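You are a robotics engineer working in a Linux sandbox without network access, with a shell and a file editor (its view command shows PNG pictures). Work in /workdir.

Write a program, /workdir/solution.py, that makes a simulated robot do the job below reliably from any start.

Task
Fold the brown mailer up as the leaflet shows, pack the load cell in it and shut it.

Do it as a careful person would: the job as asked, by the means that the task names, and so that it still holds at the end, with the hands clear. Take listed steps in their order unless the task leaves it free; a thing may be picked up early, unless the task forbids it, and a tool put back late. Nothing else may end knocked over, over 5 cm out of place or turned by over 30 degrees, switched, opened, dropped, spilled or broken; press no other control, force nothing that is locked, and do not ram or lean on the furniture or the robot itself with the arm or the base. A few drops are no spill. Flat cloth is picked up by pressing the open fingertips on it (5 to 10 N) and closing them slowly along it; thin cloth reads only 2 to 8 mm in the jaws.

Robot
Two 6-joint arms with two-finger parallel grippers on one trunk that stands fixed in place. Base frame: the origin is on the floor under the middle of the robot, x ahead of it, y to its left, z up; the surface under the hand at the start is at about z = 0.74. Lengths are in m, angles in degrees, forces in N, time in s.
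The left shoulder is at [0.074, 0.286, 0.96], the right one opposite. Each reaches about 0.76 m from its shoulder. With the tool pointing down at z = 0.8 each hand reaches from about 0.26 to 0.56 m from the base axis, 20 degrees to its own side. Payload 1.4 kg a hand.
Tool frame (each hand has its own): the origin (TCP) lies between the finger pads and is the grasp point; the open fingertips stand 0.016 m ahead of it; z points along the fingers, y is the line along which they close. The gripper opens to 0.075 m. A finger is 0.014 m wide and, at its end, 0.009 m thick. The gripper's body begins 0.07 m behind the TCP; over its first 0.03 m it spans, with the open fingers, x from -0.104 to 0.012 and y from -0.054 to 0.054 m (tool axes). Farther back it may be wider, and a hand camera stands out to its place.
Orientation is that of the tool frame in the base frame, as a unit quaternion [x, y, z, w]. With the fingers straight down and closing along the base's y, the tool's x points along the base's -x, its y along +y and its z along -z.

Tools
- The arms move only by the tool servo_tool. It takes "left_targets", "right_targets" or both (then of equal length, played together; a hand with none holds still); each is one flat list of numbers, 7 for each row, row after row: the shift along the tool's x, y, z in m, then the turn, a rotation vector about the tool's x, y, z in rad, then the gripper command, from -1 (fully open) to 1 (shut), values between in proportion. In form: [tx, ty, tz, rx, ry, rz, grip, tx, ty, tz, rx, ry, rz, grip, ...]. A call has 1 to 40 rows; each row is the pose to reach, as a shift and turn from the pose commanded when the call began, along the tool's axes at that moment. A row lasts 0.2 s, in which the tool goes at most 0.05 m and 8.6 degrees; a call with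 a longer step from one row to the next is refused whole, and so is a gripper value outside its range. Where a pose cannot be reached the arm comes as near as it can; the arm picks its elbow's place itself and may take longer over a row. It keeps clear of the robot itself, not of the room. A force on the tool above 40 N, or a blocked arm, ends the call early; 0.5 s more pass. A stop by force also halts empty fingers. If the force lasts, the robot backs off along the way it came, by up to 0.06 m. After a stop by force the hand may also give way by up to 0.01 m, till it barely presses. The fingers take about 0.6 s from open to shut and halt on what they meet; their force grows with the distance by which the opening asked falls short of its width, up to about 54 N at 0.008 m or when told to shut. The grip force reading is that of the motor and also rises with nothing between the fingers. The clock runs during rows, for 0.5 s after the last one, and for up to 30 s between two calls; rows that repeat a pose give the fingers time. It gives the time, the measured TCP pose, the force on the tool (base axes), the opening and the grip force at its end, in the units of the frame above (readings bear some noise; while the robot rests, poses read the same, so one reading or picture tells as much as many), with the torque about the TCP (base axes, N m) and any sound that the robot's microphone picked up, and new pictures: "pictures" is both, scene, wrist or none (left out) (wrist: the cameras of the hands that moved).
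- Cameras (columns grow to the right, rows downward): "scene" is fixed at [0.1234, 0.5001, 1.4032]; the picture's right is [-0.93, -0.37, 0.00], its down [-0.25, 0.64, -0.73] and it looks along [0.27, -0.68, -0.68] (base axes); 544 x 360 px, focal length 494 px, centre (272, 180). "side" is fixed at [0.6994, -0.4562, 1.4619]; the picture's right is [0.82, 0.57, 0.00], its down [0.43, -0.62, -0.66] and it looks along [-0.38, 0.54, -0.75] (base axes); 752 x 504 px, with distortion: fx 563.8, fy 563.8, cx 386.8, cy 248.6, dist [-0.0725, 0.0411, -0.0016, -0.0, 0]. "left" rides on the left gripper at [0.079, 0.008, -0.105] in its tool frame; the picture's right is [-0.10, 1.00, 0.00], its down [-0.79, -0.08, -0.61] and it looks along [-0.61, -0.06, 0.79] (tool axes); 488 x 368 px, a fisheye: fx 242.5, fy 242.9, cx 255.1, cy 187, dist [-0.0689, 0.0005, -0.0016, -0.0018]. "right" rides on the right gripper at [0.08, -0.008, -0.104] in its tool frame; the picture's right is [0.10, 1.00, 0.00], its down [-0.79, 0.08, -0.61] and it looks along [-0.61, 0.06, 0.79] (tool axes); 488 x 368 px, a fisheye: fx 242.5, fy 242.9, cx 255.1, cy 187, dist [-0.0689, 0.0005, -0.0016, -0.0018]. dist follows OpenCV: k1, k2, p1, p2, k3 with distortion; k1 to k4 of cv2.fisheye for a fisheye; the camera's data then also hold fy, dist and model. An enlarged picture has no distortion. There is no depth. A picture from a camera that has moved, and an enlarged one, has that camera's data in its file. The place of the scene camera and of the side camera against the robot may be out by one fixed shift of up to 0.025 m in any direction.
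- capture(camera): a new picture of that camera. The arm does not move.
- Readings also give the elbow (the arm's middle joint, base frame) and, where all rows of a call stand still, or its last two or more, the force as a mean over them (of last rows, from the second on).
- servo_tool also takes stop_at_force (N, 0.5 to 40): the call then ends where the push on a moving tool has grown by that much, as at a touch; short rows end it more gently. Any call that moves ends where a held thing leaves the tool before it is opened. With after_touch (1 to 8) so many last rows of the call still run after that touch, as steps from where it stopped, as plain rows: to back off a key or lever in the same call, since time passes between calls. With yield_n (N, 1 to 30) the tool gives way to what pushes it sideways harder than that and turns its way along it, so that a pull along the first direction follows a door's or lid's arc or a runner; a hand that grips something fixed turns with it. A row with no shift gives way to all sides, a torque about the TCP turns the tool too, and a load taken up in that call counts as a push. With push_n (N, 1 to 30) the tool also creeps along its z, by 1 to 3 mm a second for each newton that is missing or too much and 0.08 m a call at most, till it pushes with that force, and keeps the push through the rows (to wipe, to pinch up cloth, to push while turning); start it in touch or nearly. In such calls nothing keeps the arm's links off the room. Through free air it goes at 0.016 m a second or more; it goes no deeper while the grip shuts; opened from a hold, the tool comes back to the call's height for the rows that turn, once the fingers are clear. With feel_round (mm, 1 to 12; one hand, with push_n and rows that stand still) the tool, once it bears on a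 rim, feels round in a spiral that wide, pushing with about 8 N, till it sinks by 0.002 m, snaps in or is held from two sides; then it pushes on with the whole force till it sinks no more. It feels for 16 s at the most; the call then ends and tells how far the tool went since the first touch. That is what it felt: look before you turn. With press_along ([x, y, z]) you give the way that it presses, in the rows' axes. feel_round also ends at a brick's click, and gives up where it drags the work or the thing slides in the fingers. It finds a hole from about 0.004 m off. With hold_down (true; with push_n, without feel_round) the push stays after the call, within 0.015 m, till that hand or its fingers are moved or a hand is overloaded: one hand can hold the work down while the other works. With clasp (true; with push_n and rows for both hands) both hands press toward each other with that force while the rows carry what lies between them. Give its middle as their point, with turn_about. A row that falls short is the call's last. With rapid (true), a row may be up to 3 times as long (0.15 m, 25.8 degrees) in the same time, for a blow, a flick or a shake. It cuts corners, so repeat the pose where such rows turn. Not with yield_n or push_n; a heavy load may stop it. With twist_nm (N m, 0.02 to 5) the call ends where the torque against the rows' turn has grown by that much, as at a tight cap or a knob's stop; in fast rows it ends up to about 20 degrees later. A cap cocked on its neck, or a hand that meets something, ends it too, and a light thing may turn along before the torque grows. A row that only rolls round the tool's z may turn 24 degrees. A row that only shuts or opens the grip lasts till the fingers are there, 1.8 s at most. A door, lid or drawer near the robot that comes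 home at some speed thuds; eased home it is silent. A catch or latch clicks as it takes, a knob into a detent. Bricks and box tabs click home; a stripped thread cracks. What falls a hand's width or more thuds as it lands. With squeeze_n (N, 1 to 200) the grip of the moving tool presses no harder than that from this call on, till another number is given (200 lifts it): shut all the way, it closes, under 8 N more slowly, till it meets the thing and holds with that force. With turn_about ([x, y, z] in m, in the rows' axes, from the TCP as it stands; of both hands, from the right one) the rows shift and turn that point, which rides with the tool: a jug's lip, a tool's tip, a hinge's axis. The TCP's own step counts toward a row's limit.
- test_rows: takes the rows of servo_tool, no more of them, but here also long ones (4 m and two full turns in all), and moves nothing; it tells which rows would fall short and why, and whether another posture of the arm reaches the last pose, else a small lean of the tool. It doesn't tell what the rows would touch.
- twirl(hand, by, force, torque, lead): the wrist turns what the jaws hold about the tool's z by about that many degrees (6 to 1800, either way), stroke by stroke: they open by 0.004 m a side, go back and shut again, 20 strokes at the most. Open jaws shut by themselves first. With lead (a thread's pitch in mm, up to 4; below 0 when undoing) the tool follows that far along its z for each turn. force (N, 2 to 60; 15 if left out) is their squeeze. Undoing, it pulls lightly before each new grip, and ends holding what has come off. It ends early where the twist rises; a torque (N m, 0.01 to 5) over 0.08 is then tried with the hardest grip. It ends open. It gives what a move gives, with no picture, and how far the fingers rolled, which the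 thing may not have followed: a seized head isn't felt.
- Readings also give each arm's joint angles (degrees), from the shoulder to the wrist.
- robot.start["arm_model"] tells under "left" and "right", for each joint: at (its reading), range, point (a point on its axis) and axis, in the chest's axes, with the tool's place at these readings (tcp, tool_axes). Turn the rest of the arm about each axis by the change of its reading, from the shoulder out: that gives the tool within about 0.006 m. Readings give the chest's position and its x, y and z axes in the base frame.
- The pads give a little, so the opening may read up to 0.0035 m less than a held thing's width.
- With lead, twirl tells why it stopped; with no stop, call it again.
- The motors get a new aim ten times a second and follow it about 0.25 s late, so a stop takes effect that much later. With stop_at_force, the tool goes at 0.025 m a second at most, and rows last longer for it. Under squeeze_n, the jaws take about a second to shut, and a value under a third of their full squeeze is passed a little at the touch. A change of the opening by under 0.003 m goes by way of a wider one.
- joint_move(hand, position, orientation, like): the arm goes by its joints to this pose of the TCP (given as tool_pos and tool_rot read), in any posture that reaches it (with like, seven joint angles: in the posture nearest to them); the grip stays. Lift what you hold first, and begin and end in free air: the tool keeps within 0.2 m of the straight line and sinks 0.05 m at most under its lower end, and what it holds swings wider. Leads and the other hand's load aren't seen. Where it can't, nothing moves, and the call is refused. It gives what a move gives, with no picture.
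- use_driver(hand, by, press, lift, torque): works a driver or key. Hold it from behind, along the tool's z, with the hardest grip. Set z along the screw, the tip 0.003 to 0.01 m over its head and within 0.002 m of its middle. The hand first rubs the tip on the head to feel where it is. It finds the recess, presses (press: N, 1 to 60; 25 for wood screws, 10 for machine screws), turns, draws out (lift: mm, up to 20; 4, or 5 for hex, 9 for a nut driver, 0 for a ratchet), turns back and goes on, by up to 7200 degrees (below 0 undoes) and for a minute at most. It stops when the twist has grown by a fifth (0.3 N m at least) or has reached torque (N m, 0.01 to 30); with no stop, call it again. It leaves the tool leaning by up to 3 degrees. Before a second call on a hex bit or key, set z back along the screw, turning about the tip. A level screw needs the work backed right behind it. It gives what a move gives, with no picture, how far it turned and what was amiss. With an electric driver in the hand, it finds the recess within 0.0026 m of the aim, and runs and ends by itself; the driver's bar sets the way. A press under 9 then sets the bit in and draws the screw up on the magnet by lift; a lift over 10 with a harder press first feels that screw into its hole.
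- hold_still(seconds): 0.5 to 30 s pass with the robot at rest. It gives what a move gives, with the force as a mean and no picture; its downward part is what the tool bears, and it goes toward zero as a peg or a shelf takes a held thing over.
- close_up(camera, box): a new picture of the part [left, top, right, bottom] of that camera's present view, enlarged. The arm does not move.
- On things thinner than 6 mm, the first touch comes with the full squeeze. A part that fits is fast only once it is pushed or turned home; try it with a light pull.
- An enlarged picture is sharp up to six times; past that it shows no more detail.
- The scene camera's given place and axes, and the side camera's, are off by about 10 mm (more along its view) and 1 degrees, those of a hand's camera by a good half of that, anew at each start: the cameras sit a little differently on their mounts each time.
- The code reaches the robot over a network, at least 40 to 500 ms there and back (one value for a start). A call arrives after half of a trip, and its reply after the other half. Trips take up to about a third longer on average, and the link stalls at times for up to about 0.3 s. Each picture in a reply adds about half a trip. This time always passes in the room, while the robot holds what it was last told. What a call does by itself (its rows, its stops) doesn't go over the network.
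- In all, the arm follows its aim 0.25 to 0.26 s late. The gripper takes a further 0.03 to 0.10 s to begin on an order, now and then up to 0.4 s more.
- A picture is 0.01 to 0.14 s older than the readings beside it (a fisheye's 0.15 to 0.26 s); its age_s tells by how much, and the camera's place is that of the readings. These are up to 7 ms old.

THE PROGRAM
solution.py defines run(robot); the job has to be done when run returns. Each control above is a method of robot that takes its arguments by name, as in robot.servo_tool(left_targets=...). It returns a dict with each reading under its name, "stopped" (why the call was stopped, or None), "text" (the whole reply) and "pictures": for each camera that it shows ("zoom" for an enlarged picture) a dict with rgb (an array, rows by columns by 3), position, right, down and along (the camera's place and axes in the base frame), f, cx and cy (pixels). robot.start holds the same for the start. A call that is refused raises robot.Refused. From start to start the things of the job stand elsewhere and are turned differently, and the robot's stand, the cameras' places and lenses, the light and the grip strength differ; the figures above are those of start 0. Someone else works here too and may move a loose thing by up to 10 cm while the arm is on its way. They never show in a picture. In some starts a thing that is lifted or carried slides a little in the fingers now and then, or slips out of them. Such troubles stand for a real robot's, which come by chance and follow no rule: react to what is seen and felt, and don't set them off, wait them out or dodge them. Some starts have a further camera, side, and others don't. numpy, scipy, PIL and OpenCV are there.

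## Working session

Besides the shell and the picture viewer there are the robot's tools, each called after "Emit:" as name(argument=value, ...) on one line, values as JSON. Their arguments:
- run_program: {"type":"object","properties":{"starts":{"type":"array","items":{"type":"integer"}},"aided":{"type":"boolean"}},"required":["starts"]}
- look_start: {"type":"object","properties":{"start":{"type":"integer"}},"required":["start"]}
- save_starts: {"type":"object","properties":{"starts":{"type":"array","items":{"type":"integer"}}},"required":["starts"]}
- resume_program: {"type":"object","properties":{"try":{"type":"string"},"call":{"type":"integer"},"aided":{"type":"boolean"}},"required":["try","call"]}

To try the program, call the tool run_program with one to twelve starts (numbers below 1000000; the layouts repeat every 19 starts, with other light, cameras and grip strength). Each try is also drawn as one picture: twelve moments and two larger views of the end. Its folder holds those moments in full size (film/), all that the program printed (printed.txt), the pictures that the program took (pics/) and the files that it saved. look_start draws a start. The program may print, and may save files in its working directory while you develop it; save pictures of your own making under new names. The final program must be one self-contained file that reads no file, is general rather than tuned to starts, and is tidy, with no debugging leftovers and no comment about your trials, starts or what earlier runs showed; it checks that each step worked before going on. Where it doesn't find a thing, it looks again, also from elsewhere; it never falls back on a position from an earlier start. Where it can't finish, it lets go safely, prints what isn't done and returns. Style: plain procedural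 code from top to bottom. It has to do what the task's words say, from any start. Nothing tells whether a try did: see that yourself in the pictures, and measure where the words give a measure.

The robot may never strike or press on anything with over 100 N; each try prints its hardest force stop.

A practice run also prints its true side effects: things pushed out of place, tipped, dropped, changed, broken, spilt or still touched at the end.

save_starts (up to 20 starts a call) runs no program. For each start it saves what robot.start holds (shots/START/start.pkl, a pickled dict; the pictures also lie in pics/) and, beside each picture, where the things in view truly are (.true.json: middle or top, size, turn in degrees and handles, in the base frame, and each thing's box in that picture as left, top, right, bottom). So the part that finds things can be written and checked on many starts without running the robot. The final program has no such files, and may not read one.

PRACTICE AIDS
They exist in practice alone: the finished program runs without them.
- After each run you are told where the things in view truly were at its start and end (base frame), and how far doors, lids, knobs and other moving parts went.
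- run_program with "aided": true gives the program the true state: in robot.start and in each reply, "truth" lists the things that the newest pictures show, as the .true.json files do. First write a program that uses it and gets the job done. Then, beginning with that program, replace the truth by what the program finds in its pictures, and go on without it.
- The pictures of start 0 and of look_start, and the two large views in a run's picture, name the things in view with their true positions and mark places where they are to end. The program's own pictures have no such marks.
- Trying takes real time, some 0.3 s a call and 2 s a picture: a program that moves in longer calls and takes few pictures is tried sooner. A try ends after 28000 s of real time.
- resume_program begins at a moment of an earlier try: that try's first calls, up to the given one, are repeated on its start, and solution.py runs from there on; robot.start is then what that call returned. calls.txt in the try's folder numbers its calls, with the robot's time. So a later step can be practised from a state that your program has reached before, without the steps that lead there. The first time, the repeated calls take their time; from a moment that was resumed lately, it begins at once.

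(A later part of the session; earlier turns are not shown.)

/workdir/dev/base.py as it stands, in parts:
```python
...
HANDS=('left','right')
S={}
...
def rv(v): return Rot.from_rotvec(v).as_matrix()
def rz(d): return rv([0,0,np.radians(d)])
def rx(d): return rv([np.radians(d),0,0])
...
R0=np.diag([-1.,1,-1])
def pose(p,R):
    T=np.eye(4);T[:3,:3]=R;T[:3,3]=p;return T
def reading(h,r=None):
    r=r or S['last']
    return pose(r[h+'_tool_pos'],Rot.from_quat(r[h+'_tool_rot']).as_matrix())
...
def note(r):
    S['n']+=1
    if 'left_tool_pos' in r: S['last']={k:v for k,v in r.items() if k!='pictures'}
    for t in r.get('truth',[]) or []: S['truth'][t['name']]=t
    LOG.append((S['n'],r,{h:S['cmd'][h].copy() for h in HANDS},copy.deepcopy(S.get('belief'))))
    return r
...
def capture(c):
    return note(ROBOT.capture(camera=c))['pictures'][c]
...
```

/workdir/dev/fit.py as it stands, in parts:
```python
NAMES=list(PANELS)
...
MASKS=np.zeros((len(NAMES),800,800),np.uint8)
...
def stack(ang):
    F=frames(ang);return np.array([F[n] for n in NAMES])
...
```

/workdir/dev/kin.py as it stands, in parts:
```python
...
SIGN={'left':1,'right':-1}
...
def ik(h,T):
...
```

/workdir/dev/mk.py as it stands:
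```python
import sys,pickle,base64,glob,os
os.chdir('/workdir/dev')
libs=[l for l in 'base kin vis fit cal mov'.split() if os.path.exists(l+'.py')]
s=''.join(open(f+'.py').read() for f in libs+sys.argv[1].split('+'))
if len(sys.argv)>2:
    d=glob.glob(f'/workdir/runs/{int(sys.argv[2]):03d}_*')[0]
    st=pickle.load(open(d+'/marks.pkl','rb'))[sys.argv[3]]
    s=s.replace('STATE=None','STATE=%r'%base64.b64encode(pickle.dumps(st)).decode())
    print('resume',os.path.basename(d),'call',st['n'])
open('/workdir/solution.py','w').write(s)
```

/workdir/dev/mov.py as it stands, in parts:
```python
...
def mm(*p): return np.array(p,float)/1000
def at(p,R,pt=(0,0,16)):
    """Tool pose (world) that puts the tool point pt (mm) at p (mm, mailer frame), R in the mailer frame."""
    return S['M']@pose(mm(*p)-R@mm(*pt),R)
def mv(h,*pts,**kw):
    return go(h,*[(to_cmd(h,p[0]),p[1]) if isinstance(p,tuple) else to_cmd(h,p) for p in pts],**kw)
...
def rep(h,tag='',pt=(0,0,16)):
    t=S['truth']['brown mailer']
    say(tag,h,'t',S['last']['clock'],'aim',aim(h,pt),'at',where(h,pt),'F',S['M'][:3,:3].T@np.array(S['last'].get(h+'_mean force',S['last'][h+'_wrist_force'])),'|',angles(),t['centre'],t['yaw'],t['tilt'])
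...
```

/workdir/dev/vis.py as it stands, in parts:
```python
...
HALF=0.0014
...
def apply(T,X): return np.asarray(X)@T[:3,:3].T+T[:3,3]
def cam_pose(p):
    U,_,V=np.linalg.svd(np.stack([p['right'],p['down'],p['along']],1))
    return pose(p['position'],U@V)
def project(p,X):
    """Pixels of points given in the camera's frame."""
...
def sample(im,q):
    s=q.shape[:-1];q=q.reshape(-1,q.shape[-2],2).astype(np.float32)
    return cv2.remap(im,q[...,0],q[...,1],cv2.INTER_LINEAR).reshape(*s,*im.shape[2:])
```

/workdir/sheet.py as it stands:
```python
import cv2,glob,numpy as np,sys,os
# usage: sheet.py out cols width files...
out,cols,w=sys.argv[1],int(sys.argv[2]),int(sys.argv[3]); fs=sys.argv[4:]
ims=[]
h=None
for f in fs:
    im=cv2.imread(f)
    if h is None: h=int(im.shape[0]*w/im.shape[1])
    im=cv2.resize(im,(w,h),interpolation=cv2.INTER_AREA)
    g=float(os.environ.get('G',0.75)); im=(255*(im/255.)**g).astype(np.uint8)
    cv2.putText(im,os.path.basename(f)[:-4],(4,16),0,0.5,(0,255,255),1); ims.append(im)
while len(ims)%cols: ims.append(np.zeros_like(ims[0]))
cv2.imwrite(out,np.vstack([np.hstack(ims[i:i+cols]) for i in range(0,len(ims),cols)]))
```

Emit:
resume_program(try="008_start10", call=16, aided=true)

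```text
start 10: the program ran to its end; ended at 90 s after 26 calls; force stops 0; side effects: none; picture: runs/011_start10/film.png
truly, at the start (base frame, m): brown mailer middle [0.4, 0.043, 0.741], turned -73.0 degrees; load cell middle [0.547, -0.141, 0.758], turned 27.0 degrees; brown mailer inside top [0.404, 0.044, 0.743], turned -73.0 degrees; brown mailer left front ear middle [0.31, 0.108, 0.741], turned to -0.0 degrees (shut 90.0, open 0.0); red cable nut middle [0.435, -0.377, 0.897], turned -90.0 degrees; brown mailer left outer wall middle [0.371, 0.137, 0.741], turned to -0.0 degrees (shut 90.0, open 0.0); cable bushing middle [0.435, -0.377, 0.881], turned -90.0 degrees; brown mailer left wall top middle [0.363, 0.163, 0.741], turned to -0.0 degrees (shut 90.0, open 0.0); brown mailer front wall middle [0.335, 0.023, 0.741], turned to 0.0 degrees (shut 90.0, open 0.0); blue head plate middle [0.435, -0.377, 0.869], turned -90.0 degrees; brown mailer left inner wall middle [0.355, 0.189, 0.741], turned to -0.0 degrees (shut 90.0, open 0.0); rubber middle [0.435, -0.377, 0.855], turned -90.0 degrees; neck disc middle [0.435, -0.377, 0.842], turned -90.0 degrees; brown mailer left back ear middle [0.438, 0.148, 0.741], turned to 0.0 degrees (shut 90.0, open 0.0); rubber middle [0.435, -0.377, 0.83], turned -90.0 degrees; brown mailer back wall middle [0.466, 0.064, 0.741], turned to -0.0 degrees (shut 90.0, open 0.0)
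truly, at the end (base frame, m): brown mailer middle [0.4, 0.043, 0.742], turned -73.0 degrees; load cell middle [0.547, -0.141, 0.758], turned 27.0 degrees; brown mailer inside top [0.404, 0.044, 0.743], turned -73.0 degrees; brown mailer left front ear middle [0.31, 0.108, 0.741], turned to -0.0 degrees (shut 90.0, open 0.0); brown mailer left wall top middle [0.363, 0.163, 0.742], turned to -0.0 degrees (shut 90.0, open 0.0); brown mailer left outer wall middle [0.371, 0.137, 0.742], turned to -0.0 degrees (shut 90.0, open 0.0); brown mailer left inner wall middle [0.355, 0.189, 0.742], turned to -0.0 degrees (shut 90.0, open 0.0); brown mailer front wall middle [0.335, 0.023, 0.742], turned to 0.0 degrees (shut 90.0, open 0.0); brown mailer left back ear middle [0.438, 0.148, 0.741], turned to 0.0 degrees (shut 90.0, open 0.0); red cable nut middle [0.435, -0.377, 0.897], turned -90.0 degrees; cable bushing middle [0.435, -0.377, 0.881], turned -90.0 degrees; brown mailer back wall middle [0.466, 0.064, 0.741], turned to 0.0 degrees (shut 90.0, open 0.0); blue head plate middle [0.435, -0.377, 0.869], turned -90.0 degrees; rubber middle [0.435, -0.377, 0.855], turned -90.0 degrees; neck disc middle [0.435, -0.377, 0.842], turned -90.0 degrees; rubber middle [0.435, -0.377, 0.83], turned -90.0 degrees
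truly, parts that move: brown mailer left front ear turns from 90 (shut) to 0 (open) degrees: -0 at the start, -0 to -0 on the way, -0 at the end; brown mailer left outer wall turns from 90 (shut) to 0 (open) degrees: -0 at the start, -0 to -0 on the way, -0 at the end; brown mailer left wall top turns from 90 (shut) to 0 (open) degrees: -0 at the start, -0 to -0 on the way, -0 at the end; brown mailer front wall turns from 90 (shut) to 0 (open) degrees: 0 at the start, 0 to 0 on the way, 0 at the end; brown mailer left inner wall turns from 90 (shut) to 0 (open) degrees: -0 at the start, -0 to -0 on the way, -0 at the end; brown mailer left back ear turns from 90 (shut) to 0 (open) degrees: 0 at the start, 0 to 0 on the way, 0 at the end; brown mailer back wall turns from 90 (shut) to 0 (open) degrees: -0 at the start, -0 to -0 on the way, 0 at the end; brown mailer right front ear turns from 90 (shut) to 0 (open) degrees: -0 at the start, -0 to -0 on the way, -0 at the end
321, in main
    say(g,roll,pitch,'model',where(h,pt),'seen',apply(G,mm(*pt))*1000,'down in tool',np.round(-G[2,:3]*100),r['left_mean force'])
                                                                                                            ~^^^^^^^^^^^^^^^^^^^
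KeyError: 'left_mean force'
```

```bash
cd /workdir; cat runs/011*/out.txt
```

```text
1 0 0 model [-124.   -73.3    0.2] seen [-122.2  -72.2    1.8] down in tool [  1.   0. 100.] [0.56, 0.17, 5.35]
1 10 0 model [-124.   -74.2    1.6] seen [-121.3  -73.8    3.2] down in tool [  0. -16.  99.] [-1.61, 1.45, 5.07]
1 25 0 model [-123.7  -74.6    4.8] seen [-119.7  -74.3    5.1] down in tool [  1. -41.  91.] [-1.06, 1.15, 5.96]
1 45 0 model [-126.1  -75.4    8.9] seen [-122.5  -76.1    6.8] down in tool [  0. -70.  71.] [-1.76, 2.2, 6.67]
1 -10 0 model [-124.1  -73.9    1.2] seen [-122.5  -72.8    2.9] down in tool [ 1. 18. 98.] [-0.51, 0.27, 6.37]
1 -25 0 model [-124.7  -74.4    3.3] seen [-123.9  -72.4    4.4] down in tool [ 1. 43. 90.] [-0.7, 0.29, 6.85]
1 -40 0 model [-124.4  -75.1    5.5] seen [-125.1  -71.8    5.8] down in tool [ 1. 65. 76.] [-2.2, 1.81, 7.71]
1 0 -10 model [-124.4  -74.3    0.4] seen [-122.5  -73.8    2.7] down in tool [18.  1. 98.] [-1.42, 1.65, 4.94]
!! left hand out of reach, approached as far as the arm can row 3 (row 3: the arm would meet the robot's body; short by 0.002 m and 5.0 degrees)
!! left hand out of reach, approached as far as the arm can row 1 (row 1: the arm would meet the robot's body; short by 0.003 m and 0.0 degrees)
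Traceback (most recent call last):
  File "solution.py", line 33, in run
    try: main()
         ~~~~^^
  File "solution.py", line 321, in main
    say(g,roll,pitch,'model',where(h,pt),'seen',apply(G,mm(*pt))*1000,'down in tool',np.round(-G[2,:3]*100),r['left_mean force'])
                                                                                                            ~^^^^^^^^^^^^^^^^^^^
KeyError: 'left_mean force'

== mark end call 42 t 90.3
```

```bash
cd /workdir/dev; cat > e4.py <<'E'
def main():
    h='left';pt=(0,-7.5,17.5)
    RR=rz(90)@rx(5)@R0
    mv(h,(at((-181,22,60),RR,pt),1),at((-181,22,12),RR,pt))
    for z in (3,-3):
        mv(h,at((-181,22,z),RR,pt),hold=2,pictures='wrist' if z==-3 else 'none');rep(h,'',pt)
    for x,z in ((168,-1),(166,1),(164,4),(162,8),(160,14),(155,24),(145,34),(135,45),(120,55),(105,60),(90,62)):
        mv(h,at((-x,22,z),RR,pt),step=.004,hold=1,pictures='wrist');rep(h,'',pt)
    mv(h,at((-200,22,80),RR,pt),pictures='wrist');rep(h,'',pt)
    for i in range(3):
        note(ROBOT.hold_still(seconds=3**i));capture(h);rep(h)
E
python3 mk.py e4 10 hold
```

```text
resume 010_start10 call 19
```

Emit:
resume_program(try="010_start10", call=19, aided=true)

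```text
start 10: the program ran to its end; ended at 92 s after 21 calls; force stops 0; side effects: cell box is still touched; picture: runs/012_start10/film.png
truly, at the start (base frame, m): brown mailer middle [0.4, 0.043, 0.741], turned -73.0 degrees; load cell middle [0.547, -0.141, 0.758], turned 27.0 degrees; brown mailer inside top [0.404, 0.044, 0.743], turned -73.0 degrees; brown mailer left front ear middle [0.31, 0.108, 0.741], turned to -0.0 degrees (shut 90.0, open 0.0); red cable nut middle [0.435, -0.377, 0.897], turned -90.0 degrees; brown mailer left outer wall middle [0.371, 0.137, 0.741], turned to -0.0 degrees (shut 90.0, open 0.0); cable bushing middle [0.435, -0.377, 0.881], turned -90.0 degrees; brown mailer left wall top middle [0.363, 0.163, 0.741], turned to -0.0 degrees (shut 90.0, open 0.0); brown mailer front wall middle [0.335, 0.023, 0.741], turned to 0.0 degrees (shut 90.0, open 0.0); blue head plate middle [0.435, -0.377, 0.869], turned -90.0 degrees; brown mailer left inner wall middle [0.355, 0.189, 0.741], turned to -0.0 degrees (shut 90.0, open 0.0); rubber middle [0.435, -0.377, 0.855], turned -90.0 degrees; neck disc middle [0.435, -0.377, 0.842], turned -90.0 degrees; brown mailer left back ear middle [0.438, 0.148, 0.741], turned to 0.0 degrees (shut 90.0, open 0.0); rubber middle [0.435, -0.377, 0.83], turned -90.0 degrees; brown mailer back wall middle [0.466, 0.064, 0.741], turned to -0.0 degrees (shut 90.0, open 0.0)
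truly, at the end (base frame, m): brown mailer middle [0.401, 0.042, 0.741], turned -72.0 degrees; load cell middle [0.547, -0.141, 0.758], turned 27.0 degrees; brown mailer inside top [0.405, 0.043, 0.743], turned -72.0 degrees; brown mailer right outer wall middle [0.432, -0.051, 0.741], turned to 0.0 degrees (shut 90.0, open 0.0); brown mailer front wall middle [0.336, 0.021, 0.742], turned to 0.1 degrees (shut 90.0, open 0.0); brown mailer back wall middle [0.466, 0.063, 0.741], turned to 0.0 degrees (shut 90.0, open 0.0); brown mailer right front ear middle [0.365, -0.063, 0.742], turned to 0.0 degrees (shut 90.0, open 0.0); brown mailer right back ear middle [0.492, -0.021, 0.742], turned to 0.0 degrees (shut 90.0, open 0.0); brown mailer right wall top middle [0.44, -0.077, 0.742], turned to -0.0 degrees (shut 90.0, open 0.0); brown mailer left inner wall middle [0.355, 0.185, 0.755], turned to -1.2 degrees (shut 90.0, open 0.0); brown mailer right inner wall middle [0.449, -0.103, 0.742], turned to -0.0 degrees (shut 90.0, open 0.0); brown mailer left wall top middle [0.362, 0.161, 0.743], turned to 25.6 degrees (shut 90.0, open 0.0); brown mailer left outer wall middle [0.371, 0.135, 0.742], turned to 0.3 degrees (shut 90.0, open 0.0); brown mailer left front ear middle [0.31, 0.105, 0.742], turned to -0.0 degrees (shut 90.0, open 0.0); brown mailer left back ear middle [0.437, 0.147, 0.742], turned to 0.0 degrees (shut 90.0, open 0.0); brown mailer lid middle [0.53, 0.084, 0.742], turned to -0.0 degrees (shut 90.0, open 0.0)
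truly, parts that move: brown mailer left front ear turns from 90 (shut) to 0 (open) degrees: -0 at the start, -0 to -0 on the way, -0 at the end; brown mailer left outer wall turns from 90 (shut) to 0 (open) degrees: -0 at the start, -0 to 8.7 on the way, 0.3 at the end; brown mailer left wall top turns from 90 (shut) to 0 (open) degrees: -0 at the start, -0 to 25.6 on the way, 25.6 at the end; brown mailer front wall turns from 90 (shut) to 0 (open) degrees: 0 at the start, 0 to 0.1 on the way, 0.1 at the end; brown mailer left inner wall turns from 90 (shut) to 0 (open) degrees: -0 at the start, -1.2 to 14.6 on the way, -1.2 at the end; brown mailer left back ear turns from 90 (shut) to 0 (open) degrees: 0 at the start, 0 to 0 on the way, 0 at the end; brown mailer back wall turns from 90 (shut) to 0 (open) degrees: -0 at the start, -0 to -0 on the way, 0 at the end; brown mailer right outer wall turns from 90 (shut) to 0 (open) degrees: -0 at the start, -0 to -0 on the way, 0 at the end
```

```bash
cd /workdir; cat runs/012*/out.txt;  python3 sheet.py pics/a.png 3 544 $(ls runs/012*/pics/*.png | tail -16 | sed -n '1,1p;4,4p;7,7p;10,10p;12,13p')
```

```text
 left t 57.2 aim [-181.   22.    3.] at [-181.    22.8    5. ] F [-0.4 -0.7  1.5] |  [0.4, 0.043, 0.741] -73.0 0
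 left t 58.4 aim [-181.   22.   -3.] at [-180.5   22.6   -0.8] F [0.1 0.6 1.1] |  [0.4, 0.043, 0.741] -73.0 0
 left t 60.2 aim [-168.   22.   -1.] at [-176.7   21.9   -0.6] F [-3.  -1.5 -0.2] |  [0.4, 0.043, 0.741] -73.0 0
 left t 61.3 aim [-166.   22.    1.] at [-176.5   21.8    0.8] F [-2.9 -0.8  0.1] | low=1 [0.4, 0.043, 0.741] -73.0 0
 left t 62.4 aim [-164.   22.    4.] at [-176.7   21.7    1.9] F [-4.9 -4.   1.3] | low=1 lwt=1 [0.4, 0.043, 0.741] -73.0 0
 left t 63.8 aim [-162.   22.    8.] at [-176.3   21.5    4.8] F [-2.7 -0.2 -0.8] | liw=1 low=2 lwt=1 [0.4, 0.043, 0.741] -73.0 0
 left t 65.0 aim [-160.   22.   14.] at [-175.8   21.6   10.6] F [-3.2  0.8 -1.2] | liw=2 low=4 lwt=3 [0.4, 0.043, 0.741] -73.0 0
 left t 66.5 aim [-155.   22.   24.] at [-173.6   21.2   20.1] F [-3.6  1.5 -0.5] | liw=5 low=6 lwt=6 [0.4, 0.043, 0.741] -73.0 0
 left t 68.2 aim [-145.   22.   34.] at [-168.8   20.3   30.8] F [-4.2  2.   0. ] | liw=10 low=8 lwt=11 [0.401, 0.042, 0.741] -72.0 0
 left t 69.9 aim [-135.   22.   45.] at [-159.9   19.7   43.6] F [-4.9  0.1 -0.2] | liw=15 low=9 lwt=22 [0.401, 0.042, 0.741] -72.0 0
 left t 71.8 aim [-120.   22.   55.] at [-130.5   21.5   56.2] F [-4.4 -5.3  1.1] | liw=-1 lwt=26 [0.401, 0.042, 0.741] -72.0 0
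 left t 73.5 aim [-105.   22.   60.] at [-106.8   23.7   61.1] F [-2.2 -2.6  0.1] | liw=-1 lwt=26 [0.401, 0.042, 0.741] -72.0 0
 left t 75.2 aim [-90.  22.  62.] at [-92.2  23.8  62.8] F [-1.3 -1.8  0.1] | liw=-1 lwt=26 [0.401, 0.042, 0.741] -72.0 0
 left t 76.6 aim [-200.   22.   80.] at [-198.    21.7   79.3] F [ 2.7  3.6 -0.9] | liw=-1 lwt=26 [0.401, 0.042, 0.741] -72.0 0
 left t 78.3 aim [-207.3   22.    82.1] at [-205.4   21.2   81.4] F [ 1.1  1.5 -0.3] | liw=-1 lwt=26 [0.401, 0.042, 0.741] -72.0 0
 left t 82.1 aim [-207.3   22.    82.1] at [-205.5   21.2   81.4] F [ 1.   1.7 -0.2] | liw=-1 lwt=26 [0.401, 0.042, 0.741] -72.0 0
 left t 91.9 aim [-207.3   22.    82.1] at [-205.8   20.9   81.2] F [ 1.   1.5 -0.1] | liw=-1 lwt=26 [0.401, 0.042, 0.741] -72.0 0
== mark end call 40 t 91.9
```

View /workdir/pics/a.png

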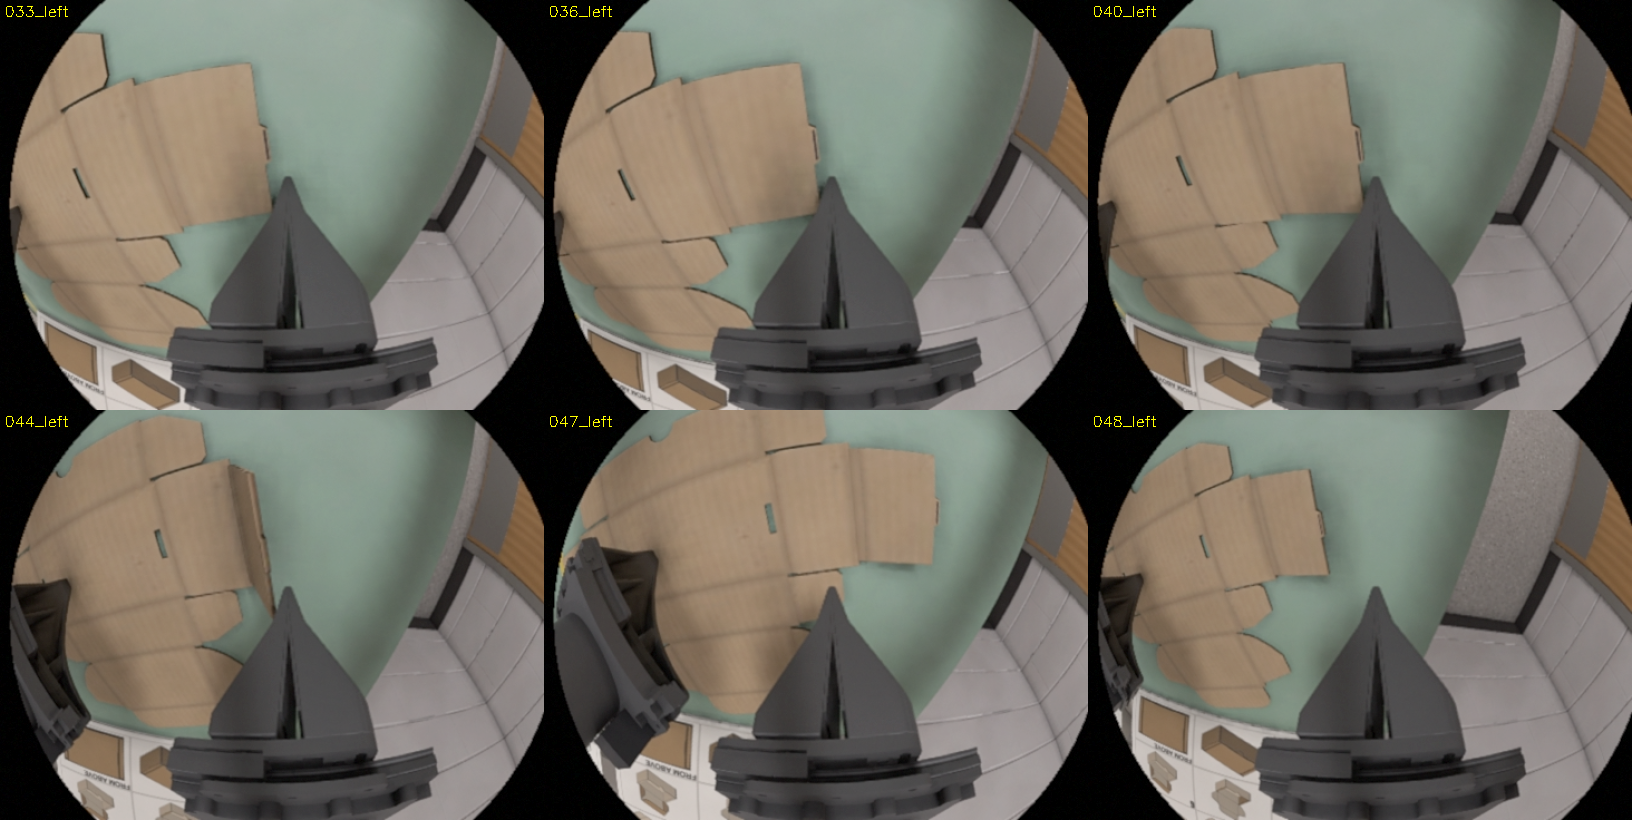

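```bash
cd /workdir/dev; cat > a5.py <<'E'
for f in 'base kin vis fit'.split(): exec(open(f+'.py').read())
L=pickle.load(open('../runs/007_start9/log.pkl','rb'))
out=[];last=None;k=0
side=L[0][0]['pictures']['side']
def grid(p,G,plane,val,ur,vr,K=3):
    u,v=np.meshgrid(np.arange(*ur,1/K),np.arange(*vr,1/K))
    X=np.stack([u,0*u+val,v] if plane=='y' else [0*u+val,u,v],-1)/1000
    im=sample(p['rgb'],project(p,apply(np.linalg.inv(cam_pose(p))@G,X)))[...,::-1]
    im=(255*(im/255.)**.55).astype(np.uint8).copy()
    for a in range(-300,300,20):
        cv2.line(im,(int((a-ur[0])*K),0),(int((a-ur[0])*K),5000),(0,0,255) if a==0 else (0,200,200),1);cv2.line(im,(0,int((a-vr[0])*K)),(5000,int((a-vr[0])*K)),(0,0,255) if a==0 else (0,200,200),1)
    return im
Z=[]
for r,c in L:
    if 'left_tool_pos' in r:last=r
    if 'zoom' in r['pictures']: Z.append((r['pictures']['zoom'],reading('right',last)))
a=grid(Z[3][0],Z[3][1],'y',-8,(-130,110),(-250,40))
b=grid(side,reading('left',L[0][0]),'y',0,(-150,130),(-250,40))
L2=pickle.load(open('../runs/006_start10/log.pkl','rb'))
import json
p=json.load(open('../runs/005_start9/pics/005_zoom.json'));p={k:np.array(v) for k,v in p.items()};p['rgb']=cv2.imread('../runs/005_start9/pics/005_zoom.png')[...,::-1].copy()
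c=grid(p,pose([0.3521,-0.1768,0.9514],Rot.from_quat([-0.68,0.733,0.004,-0.002]).as_matrix()),'x',5,(-70,70),(-250,40))
cv2.imwrite('../pics/a.png',np.hstack([a,b,c]))
p=pickle.load(open('../shots/0/start.pkl','rb'))['pictures']['side']
def back(p,uv,z):
    s=least_squares(lambda v:project(p,apply(np.linalg.inv(cam_pose(p)),np.array([*v,z])))-uv,[.2,0]);return s.x*1000
for z in(.87,.893): print(z,back(p,[63,372],z),back(p,[422,66],z),back(p,[63,398],z-.04))
for uv in([360,158],[140,383],[715,325],[432,497],[570,278]):print(uv,back(p,uv,.74))
print(back(p,[737,204],.74+.25),back(p,[737,204],.74+.28))
E
python3 a5.py
```

```text
0.87 [ 200.3 -415.8] [188.1 393.3] [ 198.  -434.6]
0.893 [ 219.7 -417.4] [208.  360.3] [ 216.3 -435.4]
[360, 158] [159.  222.8]
[140, 383] [ 197.1 -351.7]
[715, 325] [845.  221.8]
[432, 497] [ 619.3 -243.6]
[570, 278] [620.8 178.6]
[772.5 184.8] [767.8 144.1]
```

View /workdir/pics/a.png

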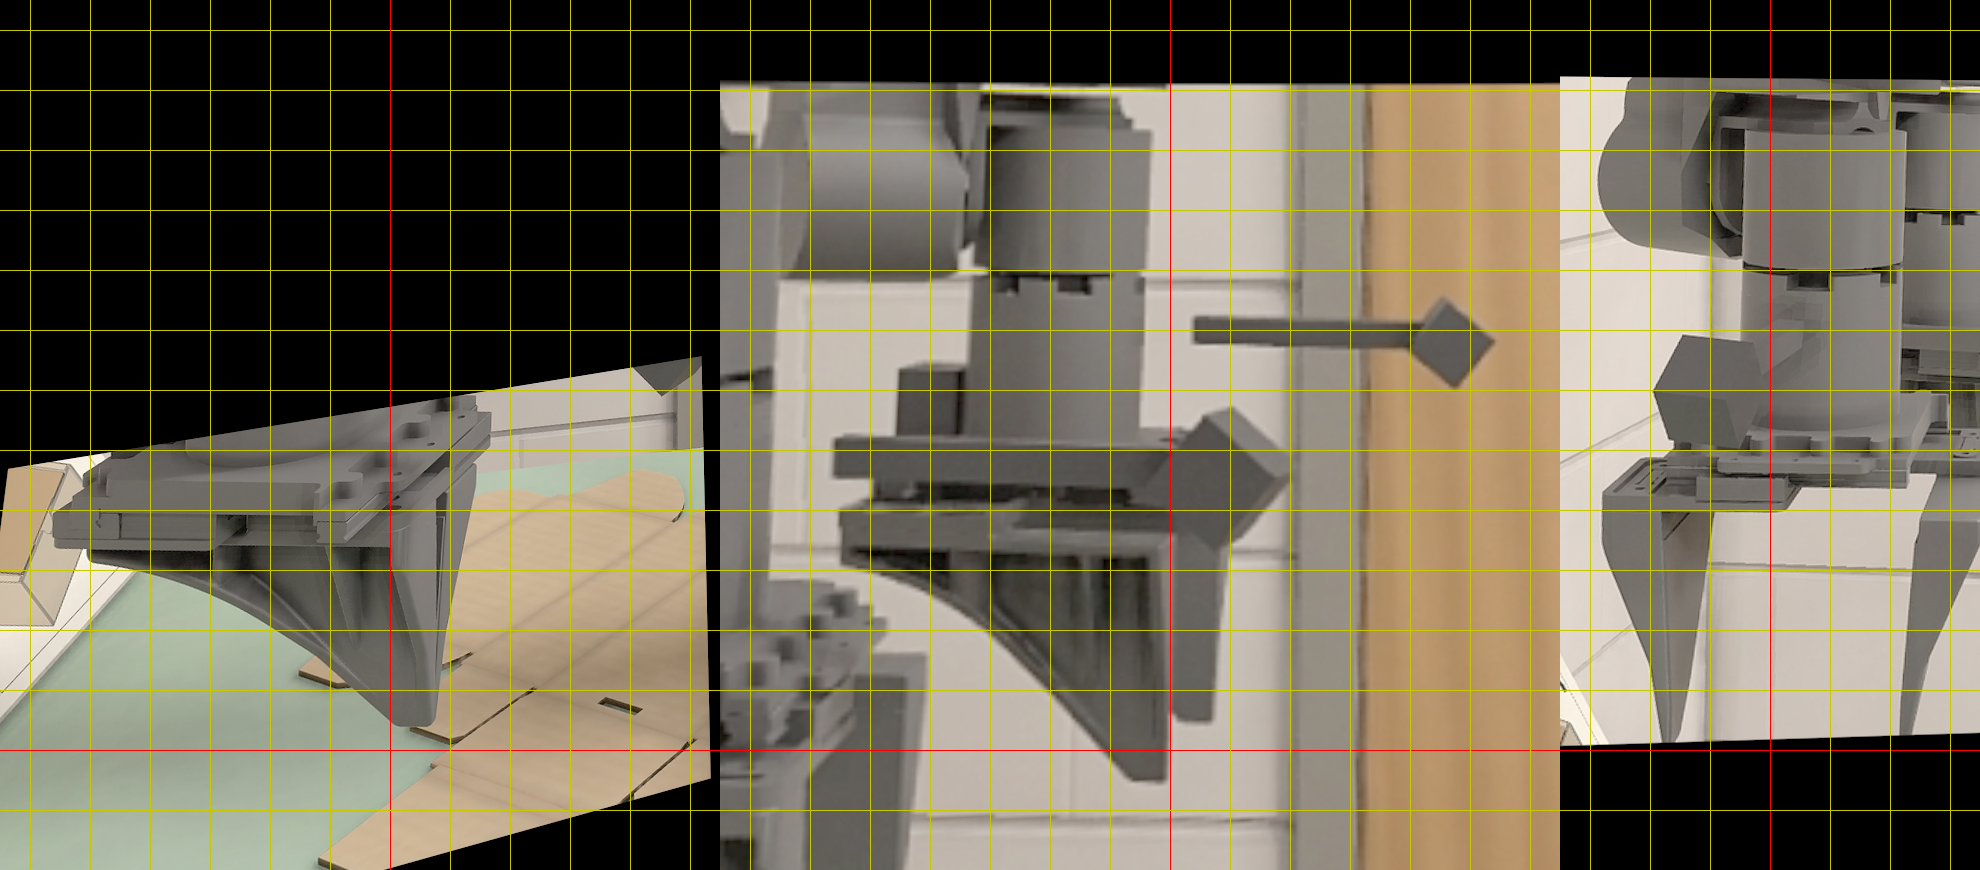

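```bash
cd /workdir/dev; cat > geo.py <<'E'

def ori(cam,lx=0,ly=0):
    """Fingers down with the camera towards azimuth cam, then pointed lx, ly degrees towards +x, +y."""
    return rv(np.radians([ly,-lx,0]))@rz(cam-180)@R0
def hand_boxes(gap):
    g=gap/2;B=[]
    for s in(-1,1):
        for x0,z0,z1,t in((-7,4,17,7.5),(-20,-8,4,8.5),(-34,-20,-8,11),(-52,-32,-20,15),(-78,-44,-32,20),(-104,-64,-44,23)):
            B.append((x0,8,min(s*g,s*(g+t)),max(s*g,s*(g+t)),z0,z1))
    B+=[(-104,12,-54,54,-86,-64),(-98,-14,-29,29,-112,-86),(-73,-15,-29,29,-195,-112),(-15,80,-12,12,-122,-110),(72,104,-22,22,-131,-99)]
    B=np.array(B,float).reshape(-1,3,2)/1000
    return B.mean(2),(B[...,1]-B[...,0])/2
def box_points(c,hf,step=0.012):
    out=[]
    for a,b in zip(c,hf):
        g=np.stack(np.meshgrid(*[np.linspace(-1,1,int(2*x/step)+2) for x in b]),-1).reshape(-1,3)
        out.append(a+b*g[np.abs(g).max(1)>.99])
    return np.concatenate(out)
def box_dist(P,c,hf):
    d=np.abs(P[:,None]-c)-hf
    return (np.linalg.norm(np.maximum(d,0),axis=2)+np.minimum(d.max(2),0)).min(1)
def arm_balls(h,T):
    q=np.radians(ik(h,T)[0]);sg=SIGN[h]
    R=rv([0,0,-sg*q[0]]);p=np.array([0.06,sg*0.3,0.96])+R@[0.02,0,0];P=[]
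    for a,link in zip(q[1:4],([0,0,0.264],[-0.06,0,0.245],[0,0,0.074])):
        R=R@rv([0,a,0]);p=p+R@link;P.append(p)
    return np.array([*np.linspace(P[0],P[1],7),P[2]+R@[-0.065,0,0],P[2]+R@[-0.05,0,-0.045]]),0.042
def gap_of(g): return 37.5*(1-g)
def clear(hands,M,ang={},tips=True):
    """hands: h->(T,grip). Returns least clearances in mm."""
    out={};P={};F=stack(ang)
    for h,(T,g) in hands.items():
        c,hf=hand_boxes(gap_of(g));L=box_points(c,hf,0.008);P[h]=apply(T,L);balls,r=arm_balls(h,T)
        out[h[0]+'reach']=ik(h,T)[1]/1000
        out[h[0]+'deck']=min(box_dist(P[h],np.array([[0,0,.86]]),np.array([[.207,.41,.025]])).min(),box_dist(balls,np.array([[0,0,.86]]),np.array([[.207,.41,.025]])).min()-r)
        body=L[:,2]<-0.008
        out[h[0]+'table']=P[h][body,2].min()-0.74
        Q=apply(np.linalg.inv(M),P[h][body]);best=(1,'')
        for i,n in enumerate(NAMES):
            l=apply(np.linalg.inv(F[i]),Q);uv=np.clip(np.round((l[:,:2]*1000+[200,150])*2),0,799).astype(int)
            d=np.hypot(DIST[i][uv[:,1],uv[:,0]],l[:,2]).min()-HALF
            best=min(best,(d,n))
        out[h[0]+'_'+best[1]]=best[0]
    if len(hands)==2:
        d=1
        for a,b in(HANDS,HANDS[::-1]):
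            T,g=hands[b];c,hf=hand_boxes(gap_of(g));Ti=np.linalg.inv(T);balls,r=arm_balls(a,hands[a][0])
            d=min(d,box_dist(apply(Ti,P[a]),c,hf).min(),box_dist(apply(Ti,balls),c,hf).min()-r,np.linalg.norm(balls[:,None]-arm_balls(b,T)[0],axis=2).min()-2*r)
        out['hands']=d
    return {k:int(round(v*1000)) for k,v in out.items()}
DIST=[cv2.distanceTransform(1-m,cv2.DIST_L2,5)/2000 for m in MASKS]
E
sed -i "s/base kin vis fit cal mov/base kin vis fit cal mov geo/" mk.py
cat > lib.py <<'E'
for f in 'base kin vis fit cal mov geo'.split(): exec(open('/workdir/dev/'+f+'.py').read())
E
cat > a6.py <<'E'
exec(open('lib.py').read())
for c in([.39,.03],[.39,.12]):
  M=S['M']=pose([*c,.74],rz(-90));print(c)
  for Hp,HR in(((30,20,3),ori(-90,-40,10)),((30,20,3),ori(90,-40,10)),((30,20,3),ori(-20,-30,15)),((30,20,3),ori(-45,-30,0))):
    H=at(Hp,HR);print('hold',ik('right',H)[0])
    for p,R,ang in(((-30,-100,0),ori(180,5,0),{}),((-30,-25,35),ori(180,5,25),{'front':120}),((-30,-100,0),ori(-90,5,0),{})):
        print('  ',clear({'left':(at(p,R),1),'right':(H,1)},M,ang))
E
python3 a6.py
```

```text
[0.39, 0.03]
hold [ 26.4  45.5 108.3  -3.5  59.9  34.5]
   {'lreach': 60, 'ldeck': 29, 'ltable': 29, 'l_front': 26, 'rreach': 58, 'rdeck': 76, 'rtable': 17, 'r_base': 14, 'hands': 14}
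   {'lreach': 55, 'ldeck': 64, 'ltable': 57, 'l_front': 22, 'rreach': 58, 'rdeck': 76, 'rtable': 17, 'r_base': 14, 'hands': 14}
   {'lreach': 60, 'ldeck': -21, 'ltable': 29, 'l_front': 26, 'rreach': 58, 'rdeck': 76, 'rtable': 17, 'r_base': 14, 'hands': 23}
hold [  33.8   39.4  129.5  -21.9   63.8 -138.3]
   {'lreach': 60, 'ldeck': 29, 'ltable': 29, 'l_front': 26, 'rreach': -20, 'rdeck': 67, 'rtable': 12, 'r_base': 9, 'hands': -11}
   {'lreach': 55, 'ldeck': 64, 'ltable': 57, 'l_front': 22, 'rreach': -20, 'rdeck': 67, 'rtable': 12, 'r_front': -1, 'hands': -9}
   {'lreach': 60, 'ldeck': -21, 'ltable': 29, 'l_front': 26, 'rreach': -20, 'rdeck': 67, 'rtable': 12, 'r_base': 9, 'hands': 17}
hold [ 37.7  39.3 110.5  -0.6  76.1 -28.5]
   {'lreach': 60, 'ldeck': 29, 'ltable': 29, 'l_front': 26, 'rreach': 65, 'rdeck': 122, 'rtable': 23, 'r_base': 20, 'hands': -17}
   {'lreach': 55, 'ldeck': 64, 'ltable': 57, 'l_front': 22, 'rreach': 65, 'rdeck': 122, 'rtable': 23, 'r_front': 3, 'hands': -17}
   {'lreach': 60, 'ldeck': -21, 'ltable': 29, 'l_front': 26, 'rreach': 65, 'rdeck': 122, 'rtable': 23, 'r_base': 20, 'hands': -16}
hold [31.7 49.3 89.5 24.3 64.8 -9.5]
   {'lreach': 60, 'ldeck': 29, 'ltable': 29, 'l_front': 26, 'rreach': 63, 'rdeck': 114, 'rtable': 22, 'r_base': 19, 'hands': 19}
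   {'lreach': 55, 'ldeck': 64, 'ltable': 57, 'l_front': 22, 'rreach': 63, 'rdeck': 114, 'rtable': 22, 'r_front': 19, 'hands': 4}
   {'lreach': 60, 'ldeck': -21, 'ltable': 29, 'l_front': 26, 'rreach': 63, 'rdeck': 114, 'rtable': 22, 'r_base': 19, 'hands': 2}
[0.39, 0.12]
hold [36.6 52.3 94.8 -1.2 65.3 44.3]
   {'lreach': 44, 'ldeck': 29, 'ltable': 29, 'l_front': 26, 'rreach': 63, 'rdeck': 76, 'rtable': 17, 'r_base': 14, 'hands': 14}
   {'lreach': 38, 'ldeck': 64, 'ltable': 57, 'l_front': 22, 'rreach': 63, 'rdeck': 76, 'rtable': 17, 'r_base': 14, 'hands': 14}
   {'lreach': 48, 'ldeck': -21, 'ltable': 29, 'l_front': 26, 'rreach': 63, 'rdeck': 76, 'rtable': 17, 'r_base': 14, 'hands': 23}
hold [  44.9   45.9  114.9  -17.6   70.1 -128.4]
   {'lreach': 44, 'ldeck': 29, 'ltable': 29, 'l_front': 26, 'rreach': -10, 'rdeck': 68, 'rtable': 12, 'r_base': 9, 'hands': -11}
   {'lreach': 38, 'ldeck': 64, 'ltable': 57, 'l_front': 22, 'rreach': -10, 'rdeck': 68, 'rtable': 12, 'r_front': -1, 'hands': -9}
   {'lreach': 48, 'ldeck': -21, 'ltable': 29, 'l_front': 26, 'rreach': -10, 'rdeck': 68, 'rtable': 12, 'r_base': 9, 'hands': 17}
hold [ 46.6  49.1  91.5   7.   80.8 -20.7]
   {'lreach': 44, 'ldeck': 29, 'ltable': 29, 'l_front': 26, 'rreach': 69, 'rdeck': 122, 'rtable': 23, 'r_base': 20, 'hands': -21}
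   {'lreach': 38, 'ldeck': 64, 'ltable': 57, 'l_front': 22, 'rreach': 69, 'rdeck': 122, 'rtable': 23, 'r_front': 3, 'hands': -17}
   {'lreach': 48, 'ldeck': -21, 'ltable': 29, 'l_front': 26, 'rreach': 69, 'rdeck': 122, 'rtable': 23, 'r_base': 20, 'hands': -11}
hold [40.5 59.5 69.6 30.3 67.7 -0.4]
   {'lreach': 44, 'ldeck': 29, 'ltable': 29, 'l_front': 26, 'rreach': 58, 'rdeck': 114, 'rtable': 22, 'r_base': 19, 'hands': 19}
   {'lreach': 38, 'ldeck': 64, 'ltable': 57, 'l_front': 22, 'rreach': 58, 'rdeck': 114, 'rtable': 22, 'r_front': 19, 'hands': 4}
   {'lreach': 48, 'ldeck': -21, 'ltable': 29, 'l_front': 26, 'rreach': 58, 'rdeck': 114, 'rtable': 22, 'r_base': 19, 'hands': 2}
```

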